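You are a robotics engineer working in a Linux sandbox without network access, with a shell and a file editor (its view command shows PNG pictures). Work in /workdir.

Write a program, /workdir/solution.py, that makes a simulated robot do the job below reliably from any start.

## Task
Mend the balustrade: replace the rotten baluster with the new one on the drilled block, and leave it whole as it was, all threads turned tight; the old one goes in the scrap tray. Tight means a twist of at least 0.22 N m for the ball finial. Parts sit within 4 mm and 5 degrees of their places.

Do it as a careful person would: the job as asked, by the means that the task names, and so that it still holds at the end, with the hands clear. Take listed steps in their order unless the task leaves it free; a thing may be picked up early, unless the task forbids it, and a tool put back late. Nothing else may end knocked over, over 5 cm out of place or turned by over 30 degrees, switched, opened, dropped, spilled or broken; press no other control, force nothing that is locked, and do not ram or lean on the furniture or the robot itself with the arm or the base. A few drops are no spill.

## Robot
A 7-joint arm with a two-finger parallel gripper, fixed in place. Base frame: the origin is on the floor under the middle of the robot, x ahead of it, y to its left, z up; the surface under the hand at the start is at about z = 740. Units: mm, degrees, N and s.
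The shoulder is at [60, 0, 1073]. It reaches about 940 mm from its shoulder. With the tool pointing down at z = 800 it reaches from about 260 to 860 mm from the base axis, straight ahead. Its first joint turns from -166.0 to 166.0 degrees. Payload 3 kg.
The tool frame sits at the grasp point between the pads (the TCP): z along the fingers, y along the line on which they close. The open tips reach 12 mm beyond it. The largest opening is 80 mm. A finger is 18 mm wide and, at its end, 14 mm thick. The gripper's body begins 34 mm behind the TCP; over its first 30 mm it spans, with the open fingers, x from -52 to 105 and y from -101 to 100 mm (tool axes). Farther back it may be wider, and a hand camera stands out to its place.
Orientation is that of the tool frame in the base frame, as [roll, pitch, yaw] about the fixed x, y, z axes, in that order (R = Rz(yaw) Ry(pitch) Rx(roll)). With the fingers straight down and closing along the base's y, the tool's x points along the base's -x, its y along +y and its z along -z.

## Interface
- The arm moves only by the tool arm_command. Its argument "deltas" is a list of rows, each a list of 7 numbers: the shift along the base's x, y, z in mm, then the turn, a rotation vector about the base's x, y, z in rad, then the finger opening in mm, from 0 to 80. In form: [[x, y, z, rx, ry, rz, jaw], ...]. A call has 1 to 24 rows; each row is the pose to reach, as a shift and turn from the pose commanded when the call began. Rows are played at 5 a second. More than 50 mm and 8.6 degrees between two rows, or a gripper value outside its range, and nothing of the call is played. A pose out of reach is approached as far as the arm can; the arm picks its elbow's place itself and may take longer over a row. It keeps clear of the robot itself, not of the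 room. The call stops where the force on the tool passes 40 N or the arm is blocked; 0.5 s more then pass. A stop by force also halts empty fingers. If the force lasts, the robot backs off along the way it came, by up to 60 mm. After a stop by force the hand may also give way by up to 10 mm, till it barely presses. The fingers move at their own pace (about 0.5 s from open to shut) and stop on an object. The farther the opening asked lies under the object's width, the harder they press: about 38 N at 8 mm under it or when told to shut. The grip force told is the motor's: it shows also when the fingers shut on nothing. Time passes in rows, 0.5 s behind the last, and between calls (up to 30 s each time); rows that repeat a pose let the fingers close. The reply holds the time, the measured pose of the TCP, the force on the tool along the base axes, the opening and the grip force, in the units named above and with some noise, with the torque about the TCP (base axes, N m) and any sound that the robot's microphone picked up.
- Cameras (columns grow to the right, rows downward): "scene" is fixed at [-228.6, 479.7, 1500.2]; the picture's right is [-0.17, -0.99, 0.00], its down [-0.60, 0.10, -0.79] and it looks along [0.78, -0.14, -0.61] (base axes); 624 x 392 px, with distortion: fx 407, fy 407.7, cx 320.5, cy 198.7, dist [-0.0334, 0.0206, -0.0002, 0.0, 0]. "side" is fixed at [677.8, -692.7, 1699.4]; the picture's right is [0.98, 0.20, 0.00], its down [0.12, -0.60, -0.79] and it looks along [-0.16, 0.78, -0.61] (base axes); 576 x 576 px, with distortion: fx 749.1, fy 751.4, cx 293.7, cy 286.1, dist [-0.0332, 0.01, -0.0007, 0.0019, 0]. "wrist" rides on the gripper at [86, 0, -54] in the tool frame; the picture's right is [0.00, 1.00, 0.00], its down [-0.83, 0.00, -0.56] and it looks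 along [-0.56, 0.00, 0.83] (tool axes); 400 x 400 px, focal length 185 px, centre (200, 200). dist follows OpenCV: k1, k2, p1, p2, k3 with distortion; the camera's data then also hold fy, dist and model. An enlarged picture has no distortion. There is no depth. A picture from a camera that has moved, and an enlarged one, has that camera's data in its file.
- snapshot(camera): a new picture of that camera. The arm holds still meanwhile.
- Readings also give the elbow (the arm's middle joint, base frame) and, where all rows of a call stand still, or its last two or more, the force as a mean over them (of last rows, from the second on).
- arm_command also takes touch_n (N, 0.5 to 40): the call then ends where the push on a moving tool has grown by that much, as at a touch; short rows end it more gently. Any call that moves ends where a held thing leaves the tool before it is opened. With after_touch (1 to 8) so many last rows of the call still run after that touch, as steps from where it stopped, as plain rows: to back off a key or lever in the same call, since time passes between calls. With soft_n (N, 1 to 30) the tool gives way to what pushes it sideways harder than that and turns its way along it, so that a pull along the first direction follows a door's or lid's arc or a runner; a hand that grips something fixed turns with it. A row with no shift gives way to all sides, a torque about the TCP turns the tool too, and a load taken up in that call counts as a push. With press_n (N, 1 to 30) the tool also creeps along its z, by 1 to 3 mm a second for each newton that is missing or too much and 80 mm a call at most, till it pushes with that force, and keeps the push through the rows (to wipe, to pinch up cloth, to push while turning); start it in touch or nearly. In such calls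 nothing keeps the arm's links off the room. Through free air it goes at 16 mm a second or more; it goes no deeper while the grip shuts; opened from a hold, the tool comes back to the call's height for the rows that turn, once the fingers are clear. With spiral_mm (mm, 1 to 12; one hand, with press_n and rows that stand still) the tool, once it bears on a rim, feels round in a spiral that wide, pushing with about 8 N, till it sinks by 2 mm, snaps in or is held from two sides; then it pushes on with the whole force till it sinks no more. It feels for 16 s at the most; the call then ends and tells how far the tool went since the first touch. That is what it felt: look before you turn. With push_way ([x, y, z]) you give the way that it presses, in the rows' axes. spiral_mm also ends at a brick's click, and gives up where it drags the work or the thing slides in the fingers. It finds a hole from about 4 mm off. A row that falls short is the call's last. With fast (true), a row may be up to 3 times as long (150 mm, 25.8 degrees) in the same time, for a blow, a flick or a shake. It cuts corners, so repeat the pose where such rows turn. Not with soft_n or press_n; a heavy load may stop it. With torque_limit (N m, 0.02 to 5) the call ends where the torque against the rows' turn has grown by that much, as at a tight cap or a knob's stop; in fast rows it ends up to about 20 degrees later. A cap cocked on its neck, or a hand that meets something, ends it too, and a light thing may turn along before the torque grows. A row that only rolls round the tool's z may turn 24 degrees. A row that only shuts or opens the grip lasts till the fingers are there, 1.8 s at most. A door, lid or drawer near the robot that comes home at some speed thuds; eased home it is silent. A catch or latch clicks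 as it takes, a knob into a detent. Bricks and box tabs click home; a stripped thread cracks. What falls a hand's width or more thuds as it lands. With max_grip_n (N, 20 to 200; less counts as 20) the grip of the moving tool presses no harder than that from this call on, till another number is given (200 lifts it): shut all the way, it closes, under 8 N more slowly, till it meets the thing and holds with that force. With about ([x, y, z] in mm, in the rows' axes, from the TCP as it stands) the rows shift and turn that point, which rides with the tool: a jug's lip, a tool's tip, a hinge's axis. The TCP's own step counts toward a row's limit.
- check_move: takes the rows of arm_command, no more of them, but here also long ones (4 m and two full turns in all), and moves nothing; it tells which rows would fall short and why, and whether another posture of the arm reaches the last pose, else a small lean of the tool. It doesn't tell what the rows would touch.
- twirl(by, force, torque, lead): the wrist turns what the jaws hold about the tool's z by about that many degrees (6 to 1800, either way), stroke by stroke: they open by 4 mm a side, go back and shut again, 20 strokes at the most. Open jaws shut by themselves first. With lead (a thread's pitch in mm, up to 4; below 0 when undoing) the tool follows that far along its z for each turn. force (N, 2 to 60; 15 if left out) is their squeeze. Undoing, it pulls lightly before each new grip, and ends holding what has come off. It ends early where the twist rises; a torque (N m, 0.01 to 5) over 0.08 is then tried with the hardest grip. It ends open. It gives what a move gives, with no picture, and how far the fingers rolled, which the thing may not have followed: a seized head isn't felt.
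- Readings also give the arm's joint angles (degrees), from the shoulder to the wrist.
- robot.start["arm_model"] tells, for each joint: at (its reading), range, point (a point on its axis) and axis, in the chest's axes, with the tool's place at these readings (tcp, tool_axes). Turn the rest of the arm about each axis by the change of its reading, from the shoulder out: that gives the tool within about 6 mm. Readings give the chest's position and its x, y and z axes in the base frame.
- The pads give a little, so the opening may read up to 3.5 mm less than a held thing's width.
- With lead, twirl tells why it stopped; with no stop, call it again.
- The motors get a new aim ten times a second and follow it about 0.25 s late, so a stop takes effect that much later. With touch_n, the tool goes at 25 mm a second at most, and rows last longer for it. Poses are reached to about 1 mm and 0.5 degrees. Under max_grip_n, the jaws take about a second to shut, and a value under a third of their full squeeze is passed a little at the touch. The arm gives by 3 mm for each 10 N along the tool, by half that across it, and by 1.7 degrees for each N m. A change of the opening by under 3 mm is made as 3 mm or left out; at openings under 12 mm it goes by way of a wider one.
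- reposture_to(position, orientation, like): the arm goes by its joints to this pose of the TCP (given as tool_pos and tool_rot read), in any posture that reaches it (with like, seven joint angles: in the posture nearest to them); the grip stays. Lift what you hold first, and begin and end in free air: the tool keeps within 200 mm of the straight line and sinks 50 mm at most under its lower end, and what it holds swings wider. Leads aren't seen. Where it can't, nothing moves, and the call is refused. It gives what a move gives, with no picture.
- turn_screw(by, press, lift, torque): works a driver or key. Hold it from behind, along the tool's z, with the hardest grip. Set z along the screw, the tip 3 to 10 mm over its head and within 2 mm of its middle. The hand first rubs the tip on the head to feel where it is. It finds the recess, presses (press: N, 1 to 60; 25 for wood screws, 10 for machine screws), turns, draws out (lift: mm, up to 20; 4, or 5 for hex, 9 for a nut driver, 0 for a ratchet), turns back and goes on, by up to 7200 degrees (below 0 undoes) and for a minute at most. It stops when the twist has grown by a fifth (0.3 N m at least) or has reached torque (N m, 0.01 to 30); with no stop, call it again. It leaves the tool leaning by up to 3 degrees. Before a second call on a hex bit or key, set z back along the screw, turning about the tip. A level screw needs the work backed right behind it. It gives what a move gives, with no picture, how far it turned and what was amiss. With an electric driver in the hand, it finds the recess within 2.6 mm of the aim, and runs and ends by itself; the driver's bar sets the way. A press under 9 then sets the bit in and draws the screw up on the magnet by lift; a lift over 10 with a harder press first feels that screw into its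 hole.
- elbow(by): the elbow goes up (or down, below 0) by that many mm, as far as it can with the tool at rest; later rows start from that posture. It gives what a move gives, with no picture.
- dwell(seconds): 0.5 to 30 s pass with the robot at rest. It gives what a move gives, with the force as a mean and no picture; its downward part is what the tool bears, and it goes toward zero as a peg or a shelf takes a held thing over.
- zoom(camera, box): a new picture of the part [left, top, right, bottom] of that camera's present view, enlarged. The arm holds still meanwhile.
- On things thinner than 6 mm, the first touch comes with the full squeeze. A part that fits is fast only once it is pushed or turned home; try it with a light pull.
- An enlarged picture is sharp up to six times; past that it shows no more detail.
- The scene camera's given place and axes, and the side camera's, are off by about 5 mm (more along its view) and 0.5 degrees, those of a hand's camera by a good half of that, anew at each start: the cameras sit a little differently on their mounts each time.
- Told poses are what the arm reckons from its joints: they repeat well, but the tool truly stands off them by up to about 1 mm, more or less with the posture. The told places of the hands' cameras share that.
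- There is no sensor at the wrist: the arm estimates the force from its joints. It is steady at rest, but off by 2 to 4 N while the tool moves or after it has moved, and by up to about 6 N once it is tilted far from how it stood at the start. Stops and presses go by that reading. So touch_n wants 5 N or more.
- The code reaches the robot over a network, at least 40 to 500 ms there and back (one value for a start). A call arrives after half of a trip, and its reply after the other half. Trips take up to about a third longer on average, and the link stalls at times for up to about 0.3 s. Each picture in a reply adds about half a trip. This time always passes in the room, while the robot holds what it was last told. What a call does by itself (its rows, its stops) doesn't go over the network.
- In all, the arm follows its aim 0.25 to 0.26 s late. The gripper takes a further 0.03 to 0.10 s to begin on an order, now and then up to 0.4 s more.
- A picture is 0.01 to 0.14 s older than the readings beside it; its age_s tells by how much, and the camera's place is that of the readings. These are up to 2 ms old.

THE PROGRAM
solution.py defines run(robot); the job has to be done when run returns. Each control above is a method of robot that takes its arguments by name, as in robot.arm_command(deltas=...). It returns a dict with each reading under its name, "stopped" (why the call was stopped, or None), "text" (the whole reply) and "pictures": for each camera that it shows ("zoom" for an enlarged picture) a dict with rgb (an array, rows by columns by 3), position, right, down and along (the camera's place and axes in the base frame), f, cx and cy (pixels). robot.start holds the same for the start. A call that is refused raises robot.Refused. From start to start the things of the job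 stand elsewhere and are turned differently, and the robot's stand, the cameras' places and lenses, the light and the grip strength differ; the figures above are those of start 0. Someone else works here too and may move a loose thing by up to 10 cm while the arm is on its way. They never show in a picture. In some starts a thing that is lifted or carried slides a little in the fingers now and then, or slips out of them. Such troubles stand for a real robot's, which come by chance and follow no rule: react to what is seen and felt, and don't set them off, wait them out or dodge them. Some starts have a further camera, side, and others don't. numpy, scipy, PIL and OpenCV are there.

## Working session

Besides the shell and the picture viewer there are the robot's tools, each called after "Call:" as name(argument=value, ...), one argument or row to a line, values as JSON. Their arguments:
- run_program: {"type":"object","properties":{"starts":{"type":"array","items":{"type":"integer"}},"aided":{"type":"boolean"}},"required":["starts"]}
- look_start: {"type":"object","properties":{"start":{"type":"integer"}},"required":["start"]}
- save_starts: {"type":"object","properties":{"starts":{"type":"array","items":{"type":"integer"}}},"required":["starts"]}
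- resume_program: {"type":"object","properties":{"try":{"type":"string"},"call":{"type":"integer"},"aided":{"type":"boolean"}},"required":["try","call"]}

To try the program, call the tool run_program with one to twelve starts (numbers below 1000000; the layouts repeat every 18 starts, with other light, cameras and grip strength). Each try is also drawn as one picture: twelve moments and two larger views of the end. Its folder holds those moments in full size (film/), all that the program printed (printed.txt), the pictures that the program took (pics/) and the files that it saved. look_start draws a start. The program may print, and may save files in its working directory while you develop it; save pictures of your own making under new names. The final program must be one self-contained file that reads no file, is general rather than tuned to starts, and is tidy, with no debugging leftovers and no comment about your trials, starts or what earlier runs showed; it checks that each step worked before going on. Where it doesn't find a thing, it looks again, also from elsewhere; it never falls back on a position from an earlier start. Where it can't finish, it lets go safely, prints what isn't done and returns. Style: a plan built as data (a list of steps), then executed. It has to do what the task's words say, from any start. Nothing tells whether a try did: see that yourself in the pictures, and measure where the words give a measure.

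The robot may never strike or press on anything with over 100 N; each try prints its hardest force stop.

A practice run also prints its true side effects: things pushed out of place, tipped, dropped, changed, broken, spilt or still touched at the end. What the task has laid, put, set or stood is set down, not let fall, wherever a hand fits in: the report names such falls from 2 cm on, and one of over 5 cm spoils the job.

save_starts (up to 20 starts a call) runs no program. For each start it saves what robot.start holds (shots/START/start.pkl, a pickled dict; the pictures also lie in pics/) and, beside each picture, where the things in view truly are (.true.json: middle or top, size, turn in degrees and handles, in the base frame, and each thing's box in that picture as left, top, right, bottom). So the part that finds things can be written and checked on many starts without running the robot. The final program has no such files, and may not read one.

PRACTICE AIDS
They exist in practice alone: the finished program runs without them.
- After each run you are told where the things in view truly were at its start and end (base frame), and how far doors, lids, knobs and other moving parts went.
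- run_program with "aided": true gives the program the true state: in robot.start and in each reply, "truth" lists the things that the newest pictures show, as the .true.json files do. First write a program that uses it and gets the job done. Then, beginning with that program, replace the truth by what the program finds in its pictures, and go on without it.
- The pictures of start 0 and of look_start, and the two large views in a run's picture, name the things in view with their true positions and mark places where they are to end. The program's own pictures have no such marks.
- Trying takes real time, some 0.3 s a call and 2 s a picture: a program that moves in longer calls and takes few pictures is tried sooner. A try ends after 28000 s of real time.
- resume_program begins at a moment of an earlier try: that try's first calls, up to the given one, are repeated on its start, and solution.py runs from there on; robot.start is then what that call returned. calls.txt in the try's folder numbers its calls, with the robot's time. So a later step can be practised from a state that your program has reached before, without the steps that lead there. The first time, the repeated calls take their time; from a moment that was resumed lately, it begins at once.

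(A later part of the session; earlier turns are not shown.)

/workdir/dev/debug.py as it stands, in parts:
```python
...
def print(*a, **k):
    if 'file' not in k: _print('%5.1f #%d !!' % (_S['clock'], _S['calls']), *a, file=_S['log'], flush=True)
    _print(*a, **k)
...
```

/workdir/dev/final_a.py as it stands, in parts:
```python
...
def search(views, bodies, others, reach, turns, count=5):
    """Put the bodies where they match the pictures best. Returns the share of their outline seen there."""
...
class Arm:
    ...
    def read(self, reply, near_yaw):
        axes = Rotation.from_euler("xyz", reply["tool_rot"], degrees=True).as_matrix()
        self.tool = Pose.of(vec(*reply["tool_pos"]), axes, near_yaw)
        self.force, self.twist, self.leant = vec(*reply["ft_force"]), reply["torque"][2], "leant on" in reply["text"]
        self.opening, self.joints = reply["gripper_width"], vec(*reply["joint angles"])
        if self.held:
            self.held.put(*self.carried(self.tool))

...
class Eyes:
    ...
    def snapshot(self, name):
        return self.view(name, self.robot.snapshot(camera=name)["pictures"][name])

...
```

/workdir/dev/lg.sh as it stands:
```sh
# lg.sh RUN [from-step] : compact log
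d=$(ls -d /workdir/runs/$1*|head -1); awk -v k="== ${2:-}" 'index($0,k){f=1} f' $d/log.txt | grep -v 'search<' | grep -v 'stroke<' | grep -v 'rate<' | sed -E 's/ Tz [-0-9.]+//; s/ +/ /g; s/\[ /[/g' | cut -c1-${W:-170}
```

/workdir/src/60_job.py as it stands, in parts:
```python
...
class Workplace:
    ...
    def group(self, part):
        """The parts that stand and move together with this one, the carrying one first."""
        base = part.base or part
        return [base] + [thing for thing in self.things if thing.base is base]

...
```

```bash
cd /workdir; W=190 sh dev/lg.sh 086_start523 3 | head -75; grep -n "stroke<" runs/086_start523/log.txt | awk -F: '$1>0' | sed -E 's/ +/ /g' | awk '{t=$1; sub(/.*:/,"",t)} {print}' | grep -A60 -m1 "inch" | wc -l
```

```text
312.9 #139 == 3 unscrew the second finial
312.9 #139 choose reach_for 11 [52.1 0. 0. ]
318.7 #140 hop<travel<reach_for 15 [704.7 419.4 1035.2] F [-0.7 -0.4 1.2] w 52.4 J 27 48 11 51 -8 81 -15 sw -9
318.7 #141 fit31 confirm<locate v21 sill 8 0.92 [781. 310.1 739.6] yaw 119.0 tilt 0.0 d [-0.9 0.9 -0.6] 
318.7 #141 fit32 confirm<locate v21 second finial 1 0.93 [715.9 427.9 970.7] yaw 119.0 tilt 0.1 d [0.4 -0.1 0.4] 
319.9 #142 hop<reach_for<grip_ball 2 [715.3 428. 1012.6] F [-0.8 0.8 0.6] w 52.4 J 28 54 10 44 -8 82 -16 sw -10
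322.7 #143 reach_for<grip_ball<inch 9 {'touch_n': 8} [715.6 428. 969.8] F [1.1 0.1 0.5] w 52.4 J 27 54 10 51 -8 75 -15 sw -10
322.7 #144 fit33 confirm<reach_for v22 second finial 1 0.96 [715.5 427.2 970.9] yaw 119.0 tilt 0.3 d [-0.4 -0.7 0.2] 
323.6 #145 move<reach_for<grip_ball 1 [715.7 427.1 970. ] F [-0.4 -0.3 1.7] w 52.4 J 27 53 10 51 -8 75 -16 sw -9
326.1 #146 inch<loosen<unscrew 8 {'max_grip_n': 200} [715.4 427.4 970. ] F [1. 1.2 1.4] w 32.6 J 27 53 10 51 -8 75 -16 sw -10
327.1 #147 inch<loosen<unscrew 2 [715.5 427.4 970. ] F [0.9 -0.7 5.2] w 32.6 J 27 53 11 51 -9 75 -19 sw -10
328.2 #148 inch<loosen<unscrew 2 [715.8 429. 977. ] F [-0.1 0.8 0.9] w 32.0 stopped in row 2: the held thing left the tool; the commanded pose is now the measured one J 27 53 11 50 -9 76 -21
329.4 #149 inch<loosen<unscrew 3 [715.8 429. 976.6] F [-1.6 2.5 11.6] w 32.2 J 26 53 12 52 -9 75 -25 sw -11
330.3 #150 inch<loosen<unscrew 2 [715.6 428.5 975.6] F [-1.6 2.9 24.9] w 32.6 J 26 52 12 53 -10 73 -28 sw -11
331.3 #151 inch<loosen<unscrew 2 [715.6 428.4 974.5] F [-4.1 2.7 21.8] w 32.8 J 26 52 13 53 -10 73 -32 sw -12
332.3 #152 inch<loosen<unscrew 2 [715.4 428.4 973.6] F [1. 2.4 20.8] w 32.8 J 25 53 13 53 -11 74 -36 sw -13
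333.3 #153 inch<loosen<unscrew 2 [715.6 428.2 972.5] F [-3.5 2.7 20.4] w 32.2 J 25 53 14 52 -11 74 -41 sw -13
334.3 #154 inch<loosen<unscrew 2 [715.5 428. 971.2] F [-2.9 3. 18.4] w 32.0 J 25 53 15 52 -12 74 -44 sw -13
335.1 #155 inch<loosen<unscrew 1 [715.5 428. 971.2] F [-1.9 4. 14.1] w 32.0 J 25 53 15 52 -12 74 -44 sw -13
336.5 #156 inch<loosen<unscrew 1 [715.5 428.1 971.1] F [0.1 0.3 0.8] w 52.0 J 25 53 15 52 -12 74 -44 sw -13
337.9 #157 move<release<inch 4 [715.1 424.5 1005.9] F [-0.1 -0.7 -0.6] w 52.0 J 25 52 15 48 -11 80 -45 sw -14
337.9 #157 !! unscrew the second finial: the arm was stopped (the pose was not reached)
338.9 #158 recover<g<attempt 1 [715.1 424.5 1006.2] F [0.4 -0.8 0.3] w 70.0 J 25 52 15 48 -11 80 -45 sw -14
340.4 #159 move<recover<g 4 [703. 415.8 1051.1] F [-0.9 -0.5 -0.6] w 70.0 J 24 47 15 51 -11 82 -45 sw -13
340.4 #159 == 3 unscrew the second finial
340.4 #159 choose reach_for 16 [52.1 0. 0. ]
342.1 #160 hop<travel<reach_for 4 [707.2 422.5 1035.3] F [0.5 -0.3 1. ] w 52.0 J 27 49 11 49 -8 81 -16 sw -9
342.1 #161 fit34 confirm<locate v23 sill 8 0.92 [781.1 310.6 740. ] yaw 119.1 tilt 0.0 d [0.1 0.5 0.4] 
342.1 #161 fit35 confirm<locate v23 second finial 1 0.92 [715.5 428. 971. ] yaw 119.1 tilt 0.4 d [0.2 0.4 0.3] 
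344.0 #162 hop<reach_for<grip_ball 2 [715.5 428. 1013.8] F [0.2 0.4 1.7] w 52.0 J 28 53 10 45 -8 81 -16 sw -9
346.8 #163 reach_for<grip_ball<inch 9 {'touch_n': 8} [715.4 428.6 971.6] F [-1.4 0.7 1.3] w 52.0 J 27 53 10 51 -8 75 -16 sw -10
346.8 #164 fit36 confirm<reach_for v24 second finial 1 0.97 [715.6 427.3 970.9] yaw 119.1 tilt 0.5 d [0.1 -0.7 -0.1] 
348.5 #165 move<reach_for<grip_ball 1 [715.2 427.5 970.7] F [0.3 0.7 1.2] w 52.0 J 27 53 10 51 -8 75 -16 sw -10
351.1 #166 inch<loosen<unscrew 8 {'max_grip_n': 200} [715.1 427.8 970.7] F [-0.5 0. 1.9] w 31.8 J 27 53 10 51 -8 75 -16 sw -10
352.1 #167 inch<loosen<unscrew 2 [715.2 427.8 970.7] F [-1.2 0.1 3.9] w 31.8 J 27 53 11 51 -9 75 -18 sw -10
353.1 #168 inch<loosen<unscrew 2 [715.2 427.7 970.6] F [-0.7 -0.2 2.9] w 32.0 J 27 53 11 52 -9 74 -22 sw -11
354.1 #169 inch<loosen<unscrew 2 [715.3 427.8 970.5] F [0.4 2. 4.1] w 32.2 J 26 53 12 52 -10 74 -26 sw -11
354.8 #170 inch<loosen<unscrew 1 [715.1 427.6 970.6] F [-1.2 2.1 1. ] w 32.2 J 26 53 12 52 -10 74 -26 sw -11
355.8 #171 inch<loosen<unscrew 1 [715.1 427.5 970.5] F [1.3 -0.3 1.8] w 52.2 J 26 53 12 52 -10 75 -27 sw -12
357.2 #172 move<release<inch 4 [715.3 427.6 1015.7] F [0.5 -0.2 2. ] w 52.2 J 27 53 12 45 -10 81 -28 sw -12
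357.2 #173 fit37 confirm<locate v25 sill 8 0.90 [781.3 310.3 740.4] yaw 119.2 tilt 0.0 d [0.2 -0.3 0.4] 
357.2 #173 fit38 confirm<locate v25 second finial 1 0.94 [715.7 427.4 971.3] yaw 119.2 tilt 0.5 d [-0.1 0.5 0.2] 
357.2 #173 choose reach_for 14 [59.1 0. 0. ]
358.8 #174 hop<travel<reach_for 2 [706.7 422.5 1035.8] F [1.4 -0.1 1.4] w 52.2 J 27 49 12 50 -9 81 -22 sw -10
358.8 #175 fit39 confirm<locate v26 sill 8 0.89 [781.1 310.3 740. ] yaw 119.2 tilt 0.0 d [-0.2 0. -0.3] 
358.8 #175 fit40 confirm<locate v26 second finial 1 0.93 [715.5 427.6 971.1] yaw 119.2 tilt 0.6 d [0. 0.2 0.1] 
360.0 #176 hop<reach_for<grip_ball 2 [715.3 427.4 1013.4] F [0. -0.2 2.5] w 52.2 J 27 53 11 46 -9 81 -23 sw -11
362.8 #177 reach_for<grip_ball<inch 9 {'touch_n': 8} [715.4 427.9 970.7] F [-0.2 -0.5 0.9] w 52.2 J 27 53 11 52 -9 75 -22 sw -11
362.8 #178 fit41 confirm<reach_for v27 second finial 1 0.97 [715.4 427.2 970.7] yaw 119.3 tilt 0.7 d [-0.1 -0.4 -0.3] 
363.7 #179 move<reach_for<grip_ball 1 [715.4 426.9 970.7] F [0.1 -0.4 1.2] w 52.2 J 27 53 11 52 -9 74 -22 sw -10
366.3 #180 inch<loosen<unscrew 8 {'max_grip_n': 200} [715.3 427.2 970.8] F [1.1 -0.3 0.5] w 32.0 J 27 53 11 52 -9 74 -22 sw -10
367.3 #181 inch<loosen<unscrew 2 [715.4 427.3 970.8] F [-0.7 1.8 4.9] w 32.0 J 26 53 12 52 -9 74 -25 sw -11
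368.2 #182 inch<loosen<unscrew 2 [715.7 427.6 970.4] F [-0.3 0.4 3.5] w 32.4 J 26 53 12 52 -10 74 -29 sw -11
369.2 #183 inch<loosen<unscrew 2 [715.6 427.1 970.3] F [-2.6 -1.7 3.9] w 32.6 J 26 53 13 52 -10 74 -33 sw -12
370.0 #184 inch<loosen<unscrew 1 [715.6 427.1 970.3] F [-0.7 0. 0.5] w 32.6 J 26 53 13 52 -10 74 -33 sw -12
371.0 #185 inch<loosen<unscrew 1 [715.5 426.9 970.4] F [0.7 -0.8 0.7] w 51.6 J 26 53 13 52 -10 74 -34 sw -12
372.6 #186 move<release<inch 4 [715.3 426.9 1015.9] F [0.9 0.7 -0.4] w 51.6 J 26 53 13 46 -10 81 -34 sw -13
372.6 #187 fit42 confirm<locate v28 sill 8 0.90 [781.7 310.2 740.2] yaw 119.1 tilt 0.0 d [0.5 -0.1 0.2] 
372.6 #187 fit43 confirm<locate v28 second finial 1 0.94 [716.2 427.3 971.1] yaw 119.1 tilt 0.7 d [0. 0.2 0.2] 
372.6 #187 choose reach_for 13 [66.1 0. 0. ]
374.3 #188 hop<travel<reach_for 2 [707.5 421.5 1035.6] F [-1. -0.6 -0.6] w 51.6 J 26 49 12 49 -10 81 -29 sw -11
374.3 #189 fit44 confirm<locate v29 sill 8 0.87 [781.6 310.1 740.3] yaw 119.1 tilt 0.0 d [-0.1 -0.1 0.1] 
374.3 #189 fit45 confirm<locate v29 second finial 1 0.93 [716.1 427.5 971.3] yaw 119.2 tilt 0.8 d [0. 0.2 0.1] 
375.5 #190 hop<reach_for<grip_ball 2 [716.3 427.2 1013.7] F [-0.2 0.6 0.8] w 51.6 J 27 53 12 45 -10 81 -29 sw -12
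378.3 #191 reach_for<grip_ball<inch 9 {'touch_n': 8} [715.8 427.5 970.7] F [-0.4 0.5 0.4] w 51.6 J 26 53 12 51 -10 75 -29 sw -12
378.3 #192 fit46 confirm<reach_for v30 second finial 1 0.97 [715.8 427. 970.7] yaw 119.2 tilt 0.8 d [-0.3 -0.5 -0.6] 
379.2 #193 move<reach_for<grip_ball 1 [715.7 427.6 971. ] F [-0.4 0.6 0.3] w 51.6 J 26 53 12 51 -10 75 -29 sw -11
381.9 #194 inch<loosen<unscrew 8 {'max_grip_n': 200} [715.7 427.6 971.1] F [-0.5 -0.8 0.7] w 32.4 J 26 53 12 51 -10 75 -29 sw -11
382.9 #195 inch<loosen<unscrew 2 [715.6 427.3 971.1] F [-1.5 0.2 4.7] w 32.4 J 26 53 12 52 -10 74 -32 sw -12
383.9 #196 inch<loosen<unscrew 2 [715.6 427.3 970.9] F [-1.7 -1.1 3.7] w 32.6 J 26 53 13 52 -11 75 -36 sw -13
384.9 #197 inch<loosen<unscrew 2 [715.7 427.4 970.8] F [-0.2 0.8 3.8] w 32.4 J 25 53 14 52 -11 75 -40 sw -13
385.9 #198 inch<loosen<unscrew 2 [715.7 427.3 970.7] F [-1.1 0.3 5.2] w 32.0 J 25 53 14 51 -12 75 -44 sw -14
386.9 #199 inch<loosen<unscrew 2 [715.7 427.3 970.5] F [-1.9 0.1 5.5] w 31.8 J 25 53 15 52 -12 75 -48 sw -14
387.9 #200 inch<loosen<unscrew 2 [715.8 427.2 970.4] F [-1.1 -0.3 4.3] w 31.8 J 24 53 15 52 -12 75 -51 sw -14
388.9 #201 inch<loosen<unscrew 2 [715.8 427.2 970.3] F [-0.4 -1.4 5. ] w 32.2 J 24 53 16 52 -13 75 -54 sw -15
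0
```

```bash
cd /workdir; awk '/== 3 /{f=1} f' runs/086_start523/log.txt | grep -E "inch<|stroke<|sill 8|!!|choose" | sed -E 's/ +/ /g; s/\[ /[/g; s/ J .*//' | awk '/inch<loosen<unscrew [12] /{match($0,/Tz [-0-9.]+/); printf "%s ", substr($0,RSTART+3,RLENGTH-3); next} /max_grip/{match($0,/Tz [-0-9.]+/); printf "| idle %s: ", substr($0,RSTART+3,RLENGTH-3); next} /choose/{printf "\n%s %s ", $2, $6; next} /sill 8/{match($0,/yaw [-0-9.]+/); printf "(%s) ", substr($0,RSTART,RLENGTH); next} /release<inch/{next} /grip_ball<inch/{next} {print substr($0,1,170)}' | head -70
```

```text
#139 [52.1 (yaw 119.0) | idle -0.06: -0.07 -0.4 329.4 #149 inch<loosen<unscrew 3 [715.8 429. 976.6] F [-1.6 2.5 11.6] Tz -0.45 w 32.2
-0.35 -0.23 -0.18 -0.06 -0.02 0.01 0.02 337.9 #157 !! unscrew the second finial: the arm was stopped (the pose was not reached)

#159 [52.1 (yaw 119.1) | idle 0.08: -0.42 -0.74 -0.75 -0.58 -0.07 (yaw 119.2) 
#173 [59.1 (yaw 119.2) | idle 0.01: -0.68 -0.62 -0.5 -0.59 -0.12 (yaw 119.1) 
#187 [66.1 (yaw 119.1) | idle -0.01: -0.45 -0.37 -0.29 -0.14 -0.34 -0.64 -0.79 -0.67 0.05 (yaw 119.2) 
#205 [73.1 (yaw 119.3) | idle 0.17: -0.21 -0.03 -0.17 -0.45 -0.72 -0.51 -0.06 (yaw 119.2) 
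#221 [52.1 (yaw 119.2) | idle -0.1: -0.36 -0.53 -0.74 -0.75 -0.75 -0.03 (yaw 119.2) 
#236 [59.1 (yaw 119.2) | idle -0.05: -0.62 -0.76 -0.58 -0.54 0.01 (yaw 119.2) 
#250 [66.1 (yaw 119.3) | idle -0.21: -0.54 -0.57 -0.22 -0.32 -0.06 -0.31 -0.72 -0.83 -0.61 -0.06 (yaw 119.3) 
#269 [73.1 (yaw 119.3) | idle 0.1: -0.38 -0.42 -0.28 -0.3 -0.52 -0.84 -0.61 -0.05 (yaw 119.4) 
#286 [52.1 (yaw 119.4) | idle -0.15: -0.36 -0.2 -0.47 -0.91 -0.64 -0.55 0.01 (yaw 119.4) 
#302 [59. (yaw 119.5) | idle -0.07: -0.46 -0.73 -0.85 -0.67 -0.17 (yaw 119.6) 
#316 [66. (yaw 119.6) | idle 0.03: -0.96 -0.78 -0.69 -0.06 (yaw 121.4) 
#329 [72.9 (yaw 121.4) | idle -0.01: -0.74 -0.65 -0.54 -0.42 -0.02 (yaw 121.5) 
#343 [51.9 (yaw 121.4) | idle 0.27: -0.46 -0.38 -0.16 -0.42 -0.86 -0.66 -0.01 (yaw 121.5) 
#359 [58.9 (yaw 121.6) | idle 0.03: -0.32 -0.24 -0.6 -0.95 -0.76 -0.05 (yaw 121.8) 
#374 [65.9 (yaw 121.9) | idle 0.04: -0.51 -0.71 -0.83 -0.71 0.04 (yaw 122.2) 595.9 #388 !! unscrew the second finial: the second finial does not come loose

#390 [51.9 (yaw 122.3) | idle 0.11: -0.47 -0.3 -0.3 -0.33 -0.44 -0.7 -0.58 -0.03 (yaw 122.7) 
#407 [58.8 (yaw 122.8) | idle 0.11: -0.46 -0.34 -0.41 -0.75 -0.51 -0.02 (yaw 123.0) 
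#422 [65.8 (yaw 123.1) | idle -0.08: -0.24 -0.57 -0.86 -0.87 -0.03 (yaw 123.1) 
#436 [72.7 (yaw 123.3) | idle 0.14: -0.64 -0.75 -0.78 -0.68 -0.06 (yaw 123.3) 
#450 [51.7 (yaw 123.3) | idle -0.04: -0.5 -0.49 -0.41 -0.34 -0.25 -0.39 -0.85 -0.48 -0.39 -0.03 (yaw 126.3) 
#469 [58.5 (yaw 126.3) | idle -0.06: -0.54 -0.48 -0.39 -0.19 0.02 (yaw 126.6) 
#483 [-67.5 (yaw 126.8) 715.5 #491 !! unscrew the second finial: the second finial does not turn

#493 [-67.5 (yaw 126.9) 
#497 [-67.5 (yaw 179.1) 737.6 #505 !! unscrew the second finial: the second finial does not turn
743.9 #507 !! Not done: unscrew the second finial; lift the handrail off; lift the drilled rail off; find the rotten baluster; lay the rotten baluster in the tray; put th
```

```bash
cd /workdir; grep -l "left the tool" runs/0[6-8]*/log.txt | while read f; do grep -H "left the tool" $f | sed -E 's/ +/ /g; s/runs\///; s/\/log.txt//; s/stopped in row.*//' | cut -c1-150; done | grep -v "hop<\|follow\|lift" | head -20; echo; grep -l "pose was not reached" runs/0[6-8]*/printed.txt | while read f; do grep -H "not reached" $f | cut -c6-110; done
```

```text
086_start523:328.2 #148 inch<loosen<unscrew 2 [715.8 429. 977. ] F [-0.1 0.8 0.9] Tz -0.4 w 32.0 
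086_start523:715.5 #491 unscrew<take_off_finial<f 14 [710.1 412. 971.3] F [2.1 0.8 0.5] Tz 0.07 w 22.6 
086_start523:737.6 #505 unscrew<take_off_finial<f 14 [694.1 435.7 972.2] F [-0.2 -0.8 0.5] Tz 0.05 w 22.6 

067_start135/printed.txt:put the handrail back: the arm was stopped (the pose was not reached)
067_start135/printed.txt:put the handrail back: the arm was stopped (the pose was not reached)
067_start135/printed.txt:put the handrail back: the arm was stopped (the pose was not reached)
067_start135/printed.txt:stand clear: the arm was stopped (the pose was not reached)
067_start136/printed.txt:put the new baluster in: the arm was stopped (the pose was not reached)
072_start311/printed.txt:screw the first finial tight: the arm was stopped (the pose was not reached)
072_start311/printed.txt:screw the first finial tight: the arm was stopped (the pose was not reached)
072_start311/printed.txt:screw the first finial tight: the arm was stopped (the pose was not reached)
083_start505/printed.txt:unscrew the second finial: the arm was stopped (the pose was not reached)
086_start517/printed.txt:screw the second finial tight: the arm was stopped (the pose was not reached)
086_start523/printed.txt:unscrew the second finial: the arm was stopped (the pose was not reached)
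```

```bash
cd /workdir; python3 - <<'E'
import glob,re
for d in sorted(glob.glob('runs/0[678]*/log.txt')):
    out=[]; step=None; n={}
    for l in open(d):
        m=re.search(r'== (\d+) ',l)
        if m: step=int(m.group(1))
        if 'inch<loosen' in l and 'max_grip' in l: n.setdefault(step,[]).append([])
        elif 'inch<loosen<unscrew 2' in l and n.get(step): n[step][-1].append(-float(re.search(r'Tz ([-0-9.]+)',l).group(1)))
    if n:
        s=int(d.split('start')[1].split('/')[0])
        if max(len(v) for v in n.values())>2 or s%18==1: print(d[5:-8],'L%d'%(s%18),{k:(len(v),max(max(x or [0]) for x in v)) for k,v in n.items()})
E
grep -h -B3 -A3 "left the tool" runs/086_start523/log.txt | head -7 | cut -c1-200; awk '$2>215 && $2<400' runs/083_start505/calls.txt | awk '{printf "%s:%s:%s ", $1,$2,substr($4,1,4)}' | cut -c1-1800
```

```text
068_start217 L1 {2: (1, 0.23), 3: (1, 0.18)}
069_start217 L1 {2: (1, 0.11), 3: (1, 0.26)}
071_start307 L1 {2: (1, 0.16), 3: (1, 0.13)}
078_start415 L1 {2: (1, 0.06), 3: (1, 0.05)}
086_start523 L1 {2: (1, 0.04), 3: (22, 0.96)}
323.6 #145    move<reach_for<grip_ball 1  [715.7 427.1 970. ] F [-0.4 -0.3  1.7] Tz -0.02 w 52.4   J 27 53 10 51 -8 75 -16 sw -9
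326.1 #146    inch<loosen<unscrew 8 {'max_grip_n': 200} [715.4 427.4 970. ] F [1.  1.2 1.4] Tz -0.06 w 32.6   J 27 53 10 51 -8 75 -16 sw -10
327.1 #147    inch<loosen<unscrew 2  [715.5 427.4 970. ] F [ 0.9 -0.7  5.2] Tz -0.07 w 32.6   J 27 53 11 51 -9 75 -19 sw -10
328.2 #148    inch<loosen<unscrew 2  [715.8 429.  977. ] F [-0.1  0.8  0.9] Tz -0.4 w 32.0 stopped in row 2: the held thing left the tool; the commanded pose is now the measured one  J 27 53 11 50 -9 
329.4 #149    inch<loosen<unscrew 3  [715.8 429.  976.6] F [-1.6  2.5 11.6] Tz -0.45 w 32.2   J 26 53 12 52 -9 75 -25 sw -11
330.3 #150    inch<loosen<unscrew 2  [715.6 428.5 975.6] F [-1.6  2.9 24.9] Tz -0.35 w 32.6   J 26 52 12 53 -10 73 -28 sw -11
331.3 #151    inch<loosen<unscrew 2  [715.6 428.4 974.5] F [-4.1  2.7 21.8] Tz -0.23 w 32.8   J 26 52 13 53 -10 73 -32 sw -12
97:215.1:arm_ 98:218.7:arm_ 99:219.7:arm_ 100:223.5:arm_ 101:226.0:arm_ 102:229.6:arm_ 103:230.6:arm_ 104:234.3:arm_ 105:237.3:arm_ 106:240.9:arm_ 107:242.7:arm_ 108:246.3:arm_ 109:249.6:arm_ 110:253.2:arm_ 111:254.9:arm_ 112:258.5:arm_ 113:260.7:arm_ 114:264.3:arm_ 115:265.1:arm_ 116:268.9:arm_ 117:271.1:arm_ 118:274.7:arm_ 119:275.7:arm_ 120:279.4:arm_ 121:281.7:arm_ 122:285.3:arm_ 123:286.1:arm_ 124:286.9:arm_ 125:288.6:arm_ 126:290.2:arm_ 127:294.1:chec 128:300.0:arm_ 129:301.8:arm_ 130:301.9:zoom 131:303.9:arm_ 132:307.3:arm_ 133:308.4:arm_ 134:309.9:arm_ 135:315.6:arm_ 136:315.7:zoom 137:317.6:arm_ 138:320.4:arm_ 139:320.5:zoom 140:321.3:arm_ 141:324.2:arm_ 142:325.2:arm_ 143:326.6:arm_ 144:327.8:arm_ 145:329.0:arm_ 146:330.0:arm_ 147:331.0:arm_ 148:331.9:arm_ 149:332.9:arm_ 150:333.7:arm_ 151:335.1:arm_ 152:336.5:arm_ 153:337.5:arm_ 154:338.9:arm_ 155:343.8:arm_ 156:343.9:zoom 157:345.2:arm_ 158:348.0:arm_ 159:348.1:zoom 160:349.0:arm_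 161:351.5:arm_ 162:354.9:arm_ 163:355.9:arm_ 164:359.4:arm_ 165:361.7:arm_ 166:365.1:arm_ 167:366.1:arm_ 168:369.5:arm_ 169:371.8:arm_ 170:375.2:arm_ 171:376.2:arm_ 172:379.6:arm_ 173:382.6:arm_ 174:386.0:arm_ 175:387.0:arm_ 176:390.4:arm_ 177:392.6:arm_ 178:396.0:arm_ 179:397.1:arm_ 
```

```bash
cd /workdir; for r in 068_start217 071_start307 078_start415; do awk '/== 3 /{f=1} f' runs/$r/log.txt | grep -E "choose|inch<loosen" | head -6 | sed -E 's/ +/ /g' | cut -c1-150; echo; done; sed -n 144,150p runs/086_start523/calls.txt
cat > solution.py <<'E'
import numpy as np
def show(tag, r):
    t = [(x['name'][-6:], x.get('centre') or x.get('middle'), x.get('yaw'), x.get('tilt')) for x in r.get('truth', []) if 'finial' in x['name'] or 'sill' in x['name'] or 'handrail' in x['name']]
    print(tag, r['tool_pos'], r['tool_rot'], 'F', r['ft_force'], 'T', r['torque'], 'w', r['gripper_width'], r['stopped'], r.get('sound'), t)
def run(robot):
    show('start', robot.start); print(robot.start['text'][:900])
    for k in range(3):
        r = robot.dwell(seconds=0.5); show('dwell', r)
    r = robot.snapshot(camera='scene'); show('snap', r)
    r = robot.snapshot(camera='wrist'); show('snap', r)
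    r = robot.zoom(camera='wrist', box=[100, 150, 300, 350])
    r = robot.arm_command(deltas=[[0, 0, 0, 0, 0, 0, 52]]); show('open', r)
    r = robot.snapshot(camera='wrist'); show('snap', r)
E
```

```text
337.7 #146 choose reach_for 15 [ 7. 10. 0.]
350.4 #153 inch<loosen<unscrew 8 {'max_grip_n': 200} [717.2 427.1 969.7] F [1.5 2.5 2.2] Tz 0.06 w 33.5 J 52 47 -27 69 18 58 18 sw 22
351.5 #154 inch<loosen<unscrew 2 [717.2 427. 969.7] F [1.4 2.2 7.9] Tz -0.18 w 33.5 J 51 47 -26 69 18 57 14 sw 21
352.5 #155 inch<loosen<unscrew 2 [717.2 426.9 969.8] F [0.7 2. 7.1] Tz -0.16 w 33.5 J 52 47 -27 70 19 57 9 sw 22
353.5 #156 inch<loosen<unscrew 2 [717.3 426.8 969.8] F [-2. -1.5 7.5] Tz -0.06 w 33.2 J 51 46 -26 70 19 57 5 sw 21
354.6 #157 inch<loosen<unscrew 2 [717.3 426.7 969.9] F [-1.1 -1.1 7.3] Tz 0.03 w 33.2 J 50 46 -25 70 19 56 1 sw 20

310.6 #132 choose reach_for 17 [52.1 0. 0. ]
324.1 #139 inch<loosen<unscrew 8 {'max_grip_n': 200} [717.2 427.6 968.9] F [2.5 3.5 1.8] Tz 0.02 w 33.6 J 34 53 -1 51 1 75 -19 sw 1
325.4 #140 inch<loosen<unscrew 2 [717.2 427.6 968.9] F [-4.1 0.4 6.8] Tz -0.12 w 33.6 J 33 53 -1 50 0 75 -22 sw 0
326.4 #141 inch<loosen<unscrew 2 [717.3 427.6 968.9] F [-3. 1. 6.6] Tz -0.13 w 33.6 J 33 53 0 50 0 75 -26 sw 0
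327.4 #142 inch<loosen<unscrew 2 [717.3 427.6 968.9] F [-4.5 0.3 6.9] Tz -0.04 w 33.6 J 33 53 0 51 0 75 -30 sw 0
328.5 #143 inch<loosen<unscrew 2 [717.3 427.6 968.9] F [-4.3 1.2 6.6] Tz 0.06 w 33.6 J 32 53 0 51 0 75 -34 sw 0

360.1 #151 choose reach_for 11 [52.2 0. 0. ]
375.5 #158 inch<loosen<unscrew 8 {'max_grip_n': 200} [716.1 428.4 970. ] F [-0.1 -1.2 0.2] Tz 0.21 w 33.8 J 39 54 -12 50 10 76 -22 sw 12
376.6 #159 inch<loosen<unscrew 2 [716.2 428.4 970. ] F [-1. -1.2 3.6] Tz 0.11 w 33.8 J 39 54 -12 50 10 76 -26 sw 11
377.8 #160 inch<loosen<unscrew 2 [716.2 428.3 970. ] F [0.2 0.1 5.8] Tz -0.05 w 33.8 J 39 54 -11 50 9 75 -30 sw 11
378.9 #161 inch<loosen<unscrew 2 [716.2 428.3 970. ] F [-0.2 -0.5 4.3] Tz -0.04 w 33.8 J 38 54 -11 51 9 75 -34 sw 10
380.1 #162 inch<loosen<unscrew 2 [716.3 428.3 970. ] F [-0.2 -0.4 4.6] Tz 0.02 w 33.8 J 40 54 -13 51 11 75 -39 sw 12

144 322.8 s zoom
145 323.6 s arm_command
146 326.1 s arm_command
147 327.1 s arm_command
148 328.2 s arm_command
149 329.4 s arm_command
150 330.3 s arm_command
```

Call:
resume_program(
  try="086_start523",
  call=148,
  aided=true,
)

```text
start 523: the program crashed; ended at 332 s after 4 calls; force stops 0; side effects: grille finial is still touched; picture: runs/087_start523/film.png
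truly, at the start (base frame, mm): balustrade sill middle [782.0, 310.0, 846.0], turned -61.0 degrees; baluster middle [743.0, 381.0, 841.0], turned -61.0 degrees; baluster middle [522.0, 147.0, 829.0], turned -54.0 degrees; baluster middle [796.0, 286.0, 841.0], turned -61.0 degrees; baluster middle [822.0, 239.0, 841.0], turned -61.0 degrees; drilled rail middle [782.0, 310.0, 913.0], turned -61.0 degrees; handrail middle [782.0, 310.0, 931.0], turned -61.0 degrees; ball finial middle [716.0, 428.0, 965.0], turned -61.0 degrees; ball finial middle [849.0, 192.0, 965.0], turned -61.0 degrees; rotten baluster middle [769.0, 333.0, 841.0], turned -61.0 degrees; scrap tray top [452.0, 442.0, 744.0], turned -26.0 degrees; drilled block middle [522.0, 147.0, 752.0], turned -54.0 degrees
truly, at the end (base frame, mm): balustrade sill middle [782.0, 311.0, 846.0], turned -60.0 degrees; baluster middle [742.0, 381.0, 841.0], turned -60.0 degrees; baluster middle [522.0, 147.0, 829.0], turned -54.0 degrees; baluster middle [795.0, 288.0, 841.0], turned -60.0 degrees; baluster middle [822.0, 241.0, 841.0], turned -60.0 degrees; drilled rail middle [782.0, 311.0, 913.0], turned -61.0 degrees; handrail middle [782.0, 311.0, 931.0], turned -61.0 degrees; ball finial middle [715.0, 429.0, 965.0], turned -110.0 degrees; ball finial middle [575.0, 397.0, 763.0], turned -174.0 degrees; rotten baluster middle [769.0, 335.0, 841.0], turned -60.0 degrees; scrap tray top [452.0, 442.0, 744.0], turned -26.0 degrees; scrap tray middle [452.0, 442.0, 755.0], turned -26.0 degrees; leaflet middle [534.0, 738.0, 873.0], turned -36.0 degrees; drilled block middle [522.0, 147.0, 752.0], turned -54.0 degrees
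start [715.7, 428.9, 976.9] [-179.7, 0.1, -122.1] F [-0.1, 0.8, 0.9] T [0.17, -0.09, -0.4] w 32.0 stopped in row 2: the held thing left the tool; the commanded pose is now the measured one None [('e sill', [782.0, 311.0, 846.0], -60.0, 0), ('ndrail', [782.0, 311.0, 931.0], -61.0, 0), ('finial', [715.0, 429.0, 965.0], -110.0, 0), ('finial', [575.0, 397.0, 763.0], -174.0, 0)]
clock: 328.2
tool_pos: [715.7, 428.9, 976.9]
tool_rot: [-179.7, 0.1, -122.1]
ft_force: [-0.1, 0.8, 0.9]
torque: [0.17, -0.09, -0.4]
gripper_width: 32.0
gripper_force: 36.8
joint angles: [27.5, 53.6, 11.3, 50.9, -9.5, 76.1, -21.3]
elbow: [320.9, 153.7, 1196.1]
joints allow a turn about the tool's z of: [150.0, -190.0]
chest position: [-0.0, 0.1, 1073.1]
chest axes: [[1.0, 0.0, 0.0], [0.0, 1.0, 0.0], [0.0, 0.0, 1.0]]
stopped in row 2: the held thing left the tool; the commanded pose is now the measured one
dwell [715.7, 428.9, 976.9] [-179.8, 0.1, -122.1] F [-1.3, -0.8, 2.1] T [0.22, 0.11, -0.08] w 32.0 None None [('e sill', [782.0, 311.0, 846.0], -60.0, 0), ('ndrail', [782.0, 311.0, 931.0], -61.0, 0), ('finial', [715.0, 429.0, 965.0], -110.0, 0), ('finial', [575.0, 397.0, 763.0], -174.0, 0)]
dwell [715.7, 428.9, 976.9] [-179.8, 0.2, -122.1] F [-1.6, -0.2, 1.2] T [0.11, -0.26, -0.15] w 32.0 None None [('e sill', [782.0, 311.0, 846.0], -60.0, 0), ('ndrail', [782.0, 311.0, 931.0], -61.0, 0), ('finial', [715.0, 429.0, 965.0], -110.0, 0), ('finial', [575.0, 397.0, 763.0], -174.0, 0)]
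dwell [715.7, 428.9, 976.9] [-179.8, 0.2, -122.1] F [-1.4, -0.8, 1.9] T [0.27, 0.1, -0.12] w 32.0 None None [('e sill', [782.0, 311.0, 846.0], -60.0, 0), ('ndrail', [782.0, 311.0, 931.0], -61.0, 0), ('finial', [715.0, 429.0, 965.0], -110.0, 0), ('finial', [575.0, 397.0, 763.0], -174.0, 0)]
Traceback (most recent call last):
  File "solution.py", line 9, in run
    r = robot.snapshot(camera='scene'); show('snap', r)
                                        ~~~~^^^^^^^^^^^
  File "solution.py", line 4, in show
    print(tag, r['tool_pos'], r['tool_rot'], 'F', r['ft_force'], 'T', r['torque'], 'w', r['gripper_width'], r['stopped'], r.get('sound'), t)
               ~^^^^^^^^^^^^
KeyError: 'tool_pos'
```

```bash
cd /workdir; cat > dev/x523.py <<'E'
import numpy as np, math
def show(tag, r):
    t = [(x.get('centre') or x.get('middle'), x.get('yaw')) for x in r.get('truth', []) if ('finial' in x['name'] and x['centre'][2] > 900) or 'sill' in x['name']]
    print(tag, r['clock'], r['tool_pos'], r['tool_rot'][2], 'F', r['ft_force'], 'T', r['torque'][2], 'w', r['gripper_width'], r['gripper_force'], (r['stopped'] or '')[:45], t)
def step(robot, deg, dz=0, n=2, jaw=24):
    return robot.arm_command(deltas=[[0, 0, dz * k / n, 0, 0, math.radians(deg) * k / n, jaw] for k in range(1, n + 1)])
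def run(robot):
    show('start', robot.start)
    show('dwell', robot.dwell(seconds=3))
    for k in range(8):
        r = step(robot, 1, n=1); robot.snapshot(camera='wrist'); show('step', r)
    for k in range(3):
        r = step(robot, 4); robot.snapshot(camera='wrist'); show('step4', r)
E
cp dev/x523.py solution.py
```

```text
(no output)
```

Call:
resume_program(
  try="086_start523",
  call=147,
  aided=true,
)

```text
start 523: the program ran to its end; ended at 341 s after 23 calls; force stops 0; side effects: grille finial is still touched; picture: runs/088_start523/film.png
truly, at the start (base frame, mm): balustrade sill middle [782.0, 310.0, 846.0], turned -61.0 degrees; baluster middle [743.0, 381.0, 841.0], turned -61.0 degrees; baluster middle [522.0, 147.0, 829.0], turned -54.0 degrees; baluster middle [796.0, 286.0, 841.0], turned -61.0 degrees; baluster middle [822.0, 239.0, 841.0], turned -61.0 degrees; drilled rail middle [782.0, 310.0, 913.0], turned -61.0 degrees; handrail middle [782.0, 310.0, 931.0], turned -61.0 degrees; ball finial middle [716.0, 428.0, 965.0], turned -61.0 degrees; ball finial middle [849.0, 192.0, 965.0], turned -61.0 degrees; rotten baluster middle [769.0, 333.0, 841.0], turned -61.0 degrees; scrap tray top [452.0, 442.0, 744.0], turned -26.0 degrees; drilled block middle [522.0, 147.0, 752.0], turned -54.0 degrees
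truly, at the end (base frame, mm): balustrade sill middle [782.0, 311.0, 846.0], turned -61.0 degrees; baluster middle [742.0, 381.0, 841.0], turned -61.0 degrees; baluster middle [522.0, 147.0, 829.0], turned -54.0 degrees; baluster middle [795.0, 287.0, 841.0], turned -61.0 degrees; baluster middle [821.0, 240.0, 841.0], turned -61.0 degrees; drilled rail middle [782.0, 311.0, 913.0], turned -61.0 degrees; handrail middle [782.0, 311.0, 931.0], turned -61.0 degrees; ball finial middle [716.0, 428.0, 965.0], turned -37.0 degrees; ball finial middle [575.0, 397.0, 763.0], turned -174.0 degrees; rotten baluster middle [769.0, 334.0, 841.0], turned -61.0 degrees; scrap tray top [452.0, 442.0, 744.0], turned -26.0 degrees; scrap tray middle [452.0, 442.0, 755.0], turned -26.0 degrees; leaflet middle [534.0, 738.0, 873.0], turned -36.0 degrees; drilled block middle [522.0, 147.0, 752.0], turned -54.0 degrees
start 327.1 [715.4, 427.4, 970.1] -124.1 F [0.9, -0.7, 5.2] T -0.07 w 32.6 41.7  [([782.0, 311.0, 846.0], -61.0), ([716.0, 428.0, 965.0], -57.0)]
dwell 330.6 [715.4, 427.4, 970.1] -124.0 F [0.9, -0.2, 4.2] T 0.04 w 32.6 41.2  [([782.0, 311.0, 846.0], -61.0), ([716.0, 428.0, 965.0], -57.0)]
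step 331.4 [715.4, 427.4, 970.1] -123.1 F [0.4, 0.8, 5.7] T 0.05 w 32.6 40.7  [([782.0, 311.0, 846.0], -61.0), ([716.0, 428.0, 965.0], -56.0)]
step 332.3 [715.4, 427.4, 970.1] -122.2 F [0.3, -0.4, 6.2] T -0.03 w 32.6 41.2  [([782.0, 311.0, 846.0], -61.0), ([716.0, 428.0, 965.0], -55.0)]
step 333.2 [715.4, 427.4, 970.1] -121.2 F [-0.2, -0.3, 5.3] T -0.12 w 32.6 41.2  [([782.0, 311.0, 846.0], -61.0), ([716.0, 428.0, 965.0], -54.0)]
step 334.1 [715.4, 427.4, 970.1] -120.2 F [-1.3, -0.3, 5.5] T -0.16 w 32.4 41.2  [([782.0, 311.0, 846.0], -61.0), ([716.0, 428.0, 965.0], -53.0)]
step 335.0 [715.4, 427.4, 970.1] -119.1 F [-0.2, -1.3, 5.7] T -0.1 w 32.4 41.5  [([782.0, 311.0, 846.0], -61.0), ([716.0, 428.0, 965.0], -52.0)]
step 335.9 [715.5, 427.4, 970.2] -118.1 F [-1.5, -0.2, 5.7] T -0.01 w 32.4 41.7  [([782.0, 311.0, 846.0], -61.0), ([716.0, 428.0, 965.0], -51.0)]
step 336.8 [715.5, 427.4, 970.2] -116.9 F [-1.0, -0.7, 5.5] T -0.05 w 32.4 41.3  [([782.0, 311.0, 846.0], -61.0), ([716.0, 428.0, 965.0], -50.0)]
step 337.8 [715.5, 427.4, 970.2] -115.9 F [-0.9, -0.7, 4.2] T 0.02 w 32.4 40.9  [([782.0, 311.0, 846.0], -61.0), ([716.0, 428.0, 965.0], -49.0)]
step4 338.9 [715.5, 427.4, 970.2] -112.0 F [-2.1, -1.6, 5.4] T -0.06 w 32.4 41.1  [([782.0, 311.0, 846.0], -61.0), ([716.0, 428.0, 965.0], -45.0)]
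step4 340.1 [715.6, 427.4, 970.2] -107.7 F [-0.1, 1.0, 5.4] T -0.09 w 32.4 40.7  [([782.0, 311.0, 846.0], -61.0), ([716.0, 428.0, 965.0], -40.0)]
step4 341.1 [715.6, 427.4, 970.2] -104.0 F [0.6, 0.6, 6.1] T -0.04 w 32.4 41.2  [([782.0, 311.0, 846.0], -61.0), ([716.0, 428.0, 965.0], -37.0)]
```

```bash
cd /workdir; python3 - <<'E'
s=open('dev/x523.py').read()
s=s[:s.index('def run')]+'''def run(robot):
    show('start', robot.start)
    robot.dwell(seconds=1)
    for k in range(40):
        r = step(robot, 4 if k % 4 < 2 else -4)
        if k < 2 or r['stopped'] or abs(r['tool_pos'][2] - 970.1) > 1:
            robot.snapshot(camera='wrist'); show('step%d' % k, robot.dwell(seconds=0.5)); print(r['stopped'])
            if r['stopped']: return
    robot.snapshot(camera='wrist'); show('end', robot.dwell(seconds=0.5))
'''
open('solution.py','w').write(s)
E
sed -n 139,146p runs/083_start505/calls.txt
```

```text
139 320.5 s zoom
140 321.3 s arm_command
141 324.2 s arm_command
142 325.2 s arm_command
143 326.6 s arm_command
144 327.8 s arm_command
145 329.0 s arm_command
146 330.0 s arm_command
```

Call:
resume_program(
  try="086_start523",
  call=147,
  aided=true,
)

```text
start 523: the program ran to its end; ended at 376 s after 53 calls; force stops 0; side effects: grille finial is still touched; picture: runs/089_start523/film.png
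truly, at the start (base frame, mm): balustrade sill middle [782.0, 310.0, 846.0], turned -61.0 degrees; baluster middle [743.0, 381.0, 841.0], turned -61.0 degrees; baluster middle [522.0, 147.0, 829.0], turned -54.0 degrees; baluster middle [796.0, 286.0, 841.0], turned -61.0 degrees; baluster middle [822.0, 239.0, 841.0], turned -61.0 degrees; drilled rail middle [782.0, 310.0, 913.0], turned -61.0 degrees; handrail middle [782.0, 310.0, 931.0], turned -61.0 degrees; ball finial middle [716.0, 428.0, 965.0], turned -61.0 degrees; ball finial middle [849.0, 192.0, 965.0], turned -61.0 degrees; rotten baluster middle [769.0, 333.0, 841.0], turned -61.0 degrees; scrap tray top [452.0, 442.0, 744.0], turned -26.0 degrees; drilled block middle [522.0, 147.0, 752.0], turned -54.0 degrees
truly, at the end (base frame, mm): balustrade sill middle [781.0, 312.0, 846.0], turned -61.0 degrees; baluster middle [741.0, 382.0, 841.0], turned -60.0 degrees; baluster middle [522.0, 147.0, 829.0], turned -54.0 degrees; baluster middle [794.0, 289.0, 841.0], turned -60.0 degrees; baluster middle [821.0, 242.0, 841.0], turned -60.0 degrees; drilled rail middle [781.0, 312.0, 913.0], turned -61.0 degrees; handrail middle [781.0, 313.0, 931.0], turned -60.0 degrees; ball finial middle [715.0, 430.0, 965.0], turned -77.0 degrees; ball finial middle [575.0, 397.0, 763.0], turned -174.0 degrees; rotten baluster middle [768.0, 336.0, 841.0], turned -60.0 degrees; scrap tray top [452.0, 442.0, 744.0], turned -26.0 degrees; scrap tray middle [452.0, 442.0, 755.0], turned -26.0 degrees; leaflet middle [534.0, 738.0, 873.0], turned -36.0 degrees; drilled block middle [522.0, 147.0, 752.0], turned -54.0 degrees
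start 327.1 [715.4, 427.4, 970.1] -124.1 F [0.9, -0.7, 5.2] T -0.07 w 32.6 41.7  [([782.0, 311.0, 846.0], -61.0), ([716.0, 428.0, 965.0], -57.0)]
step0 330.8 [715.4, 427.4, 970.1] -119.9 F [0.4, -0.9, 5.0] T -0.01 w 32.6 41.5  [([782.0, 311.0, 846.0], -61.0), ([716.0, 428.0, 965.0], -53.0)]
None
step1 333.0 [715.5, 427.4, 970.1] -115.7 F [-1.4, -1.5, 5.9] T 0.09 w 32.4 41.2  [([782.0, 311.0, 846.0], -61.0), ([716.0, 428.0, 965.0], -48.0)]
None
step12 345.2 [713.1, 429.3, 971.2] -120.7 F [-4.6, 4.6, 6.1] T -0.42 w 32.0 38.1  [([780.0, 312.0, 846.0], -60.0), ([713.0, 429.0, 965.0], -80.0)]
None
step13 347.3 [713.7, 430.0, 971.2] -116.5 F [-3.2, 4.6, 4.4] T -0.45 w 32.0 39.4  [([780.0, 312.0, 846.0], -60.0), ([713.0, 429.0, 965.0], -80.0)]
None
step14 349.5 [713.5, 429.5, 971.2] -119.2 F [-3.9, 1.8, 4.5] T 0.14 w 32.0 38.7  [([780.0, 312.0, 846.0], -60.0), ([713.0, 429.0, 965.0], -80.0)]
None
end 375.8 [714.5, 428.8, 970.2] -122.7 F [-2.1, 0.6, 3.5] T 0.63 w 32.0 38.9  [([781.0, 312.0, 846.0], -61.0), ([715.0, 430.0, 965.0], -77.0)]
```

```bash
cd /workdir; python3 - <<'E'
s=open('dev/x523.py').read()
s=s[:s.index('def run')]+'''def run(robot):
    show('start', robot.start)
    robot.snapshot(camera='wrist'); show('end', robot.dwell(seconds=0.5))
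'''
open('solution.py','w').write(s)
E
```

```text
(no output)
```

Call:
resume_program(
  try="083_start505",
  call=143,
  aided=true,
)

```text
start 505: the program ran to its end; ended at 328 s after 2 calls; force stops 0; side effects: grille finial is still touched; picture: runs/090_start505/film.png
truly, at the start (base frame, mm): balustrade sill middle [782.0, 310.0, 846.0], turned -61.0 degrees; baluster middle [743.0, 381.0, 841.0], turned -61.0 degrees; baluster middle [522.0, 147.0, 829.0], turned -54.0 degrees; baluster middle [796.0, 287.0, 841.0], turned -61.0 degrees; baluster middle [822.0, 239.0, 841.0], turned -61.0 degrees; drilled rail middle [782.0, 310.0, 913.0], turned -61.0 degrees; handrail middle [782.0, 310.0, 931.0], turned -61.0 degrees; ball finial middle [716.0, 428.0, 965.0], turned -61.0 degrees; ball finial middle [848.0, 192.0, 965.0], turned -61.0 degrees; rotten baluster middle [769.0, 334.0, 841.0], turned -61.0 degrees; scrap tray top [452.0, 442.0, 744.0], turned -26.0 degrees
truly, at the end (base frame, mm): balustrade sill middle [782.0, 312.0, 846.0], turned -60.0 degrees; baluster middle [742.0, 383.0, 841.0], turned -60.0 degrees; baluster middle [522.0, 147.0, 829.0], turned -54.0 degrees; baluster middle [795.0, 289.0, 841.0], turned -60.0 degrees; baluster middle [822.0, 242.0, 841.0], turned -60.0 degrees; drilled rail middle [783.0, 312.0, 913.0], turned -61.0 degrees; handrail middle [783.0, 312.0, 931.0], turned -61.0 degrees; ball finial middle [716.0, 430.0, 965.0], turned -79.0 degrees; ball finial middle [802.0, -32.0, 763.0], turned 93.0 degrees; rotten baluster middle [769.0, 336.0, 841.0], turned -60.0 degrees; scrap tray top [452.0, 442.0, 744.0], turned -26.0 degrees; scrap tray middle [452.0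, 442.0, 755.0], turned -26.0 degrees; leaflet middle [534.0, 738.0, 873.0], turned -36.0 degrees; drilled block middle [522.0, 147.0, 752.0], turned -54.0 degrees
start 326.6 [716.4, 431.0, 976.3] -120.6 F [1.8, 1.6, 0.2] T -0.06 w 32.0 35.8 stopped in row 2: the held thing left the too [([782.0, 312.0, 846.0], -60.0), ([716.0, 430.0, 965.0], -79.0)]
end 327.8 [716.4, 431.0, 976.3] -120.7 F [0.7, 0.8, 0.3] T 0.02 w 32.0 36.6  [([782.0, 312.0, 846.0], -60.0), ([716.0, 430.0, 965.0], -79.0)]
```

```bash
cd /workdir; python3 - <<'E'
s=open('dev/x523.py').read()
s=s[:s.index('def run')]+'''def passes(robot, tag, n):
    for k in range(2 * n):
        r = step(robot, 4 if k % 2 == 0 else -4)
        if r['stopped'] or abs(r['gripper_width'] - 32.5) > 0.45 or abs(r['tool_pos'][0] - 715.4) > 1.2:
            robot.snapshot(camera='wrist'); show(tag + ' EVENT %d' % k, robot.dwell(seconds=0.5)); return True
    robot.snapshot(camera='wrist'); show(tag + ' none', robot.dwell(seconds=0.5))
'''
open('dev/x523b.py','w').write(s)
open('solution.py','w').write(s+'''def run(robot):
    show('up', step(robot, 0, 2.7))
    if passes(robot, 'no press', 40): return
    show('down', step(robot, 0, -2.7))
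    passes(robot, 'press', 40)
''')
E
```

```text
(no output)
```

Call:
resume_program(
  try="086_start523",
  call=147,
  aided=true,
)

```text
start 523: the program ran to its end; ended at 445 s after 120 calls; force stops 0; side effects: grille finial is still touched; picture: runs/091_start523/film.png
truly, at the start (base frame, mm): balustrade sill middle [782.0, 310.0, 846.0], turned -61.0 degrees; baluster middle [743.0, 381.0, 841.0], turned -61.0 degrees; baluster middle [522.0, 147.0, 829.0], turned -54.0 degrees; baluster middle [796.0, 286.0, 841.0], turned -61.0 degrees; baluster middle [822.0, 239.0, 841.0], turned -61.0 degrees; drilled rail middle [782.0, 310.0, 913.0], turned -61.0 degrees; handrail middle [782.0, 310.0, 931.0], turned -61.0 degrees; ball finial middle [716.0, 428.0, 965.0], turned -61.0 degrees; ball finial middle [849.0, 192.0, 965.0], turned -61.0 degrees; rotten baluster middle [769.0, 333.0, 841.0], turned -61.0 degrees; scrap tray top [452.0, 442.0, 744.0], turned -26.0 degrees; drilled block middle [522.0, 147.0, 752.0], turned -54.0 degrees
truly, at the end (base frame, mm): balustrade sill middle [782.0, 311.0, 846.0], turned -61.0 degrees; baluster middle [742.0, 381.0, 841.0], turned -61.0 degrees; baluster middle [522.0, 147.0, 829.0], turned -54.0 degrees; baluster middle [795.0, 287.0, 841.0], turned -61.0 degrees; baluster middle [821.0, 240.0, 841.0], turned -61.0 degrees; drilled rail middle [782.0, 311.0, 913.0], turned -61.0 degrees; handrail middle [782.0, 311.0, 931.0], turned -61.0 degrees; ball finial middle [716.0, 428.0, 965.0], turned -52.0 degrees; ball finial middle [575.0, 397.0, 763.0], turned -174.0 degrees; rotten baluster middle [769.0, 334.0, 841.0], turned -61.0 degrees; scrap tray top [452.0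, 442.0, 744.0], turned -26.0 degrees; scrap tray middle [452.0, 442.0, 755.0], turned -26.0 degrees; leaflet middle [534.0, 738.0, 873.0], turned -36.0 degrees; drilled block middle [522.0, 147.0, 752.0], turned -54.0 degrees
up 328.1 [715.4, 427.4, 970.1] -124.0 F [1.7, 0.1, 1.6] T -0.06 w 32.6 41.2  [([782.0, 311.0, 846.0], -61.0), ([716.0, 428.0, 965.0], -57.0)]
no press none 408.8 [715.4, 427.5, 970.3] -123.9 F [-0.8, 0.3, 0.4] T -0.05 w 32.2 39.5  [([782.0, 311.0, 846.0], -61.0), ([716.0, 428.0, 965.0], -55.0)]
down 409.8 [715.4, 427.5, 970.3] -123.9 F [-1.3, 0.0, 5.4] T 0.04 w 32.2 39.7  [([782.0, 311.0, 846.0], -61.0), ([716.0, 428.0, 965.0], -55.0)]
press EVENT 33 444.6 [715.6, 427.8, 970.3] -123.5 F [-1.3, -1.3, 5.9] T -0.03 w 32.0 39.7  [([782.0, 311.0, 846.0], -61.0), ([716.0, 428.0, 965.0], -52.0)]
```

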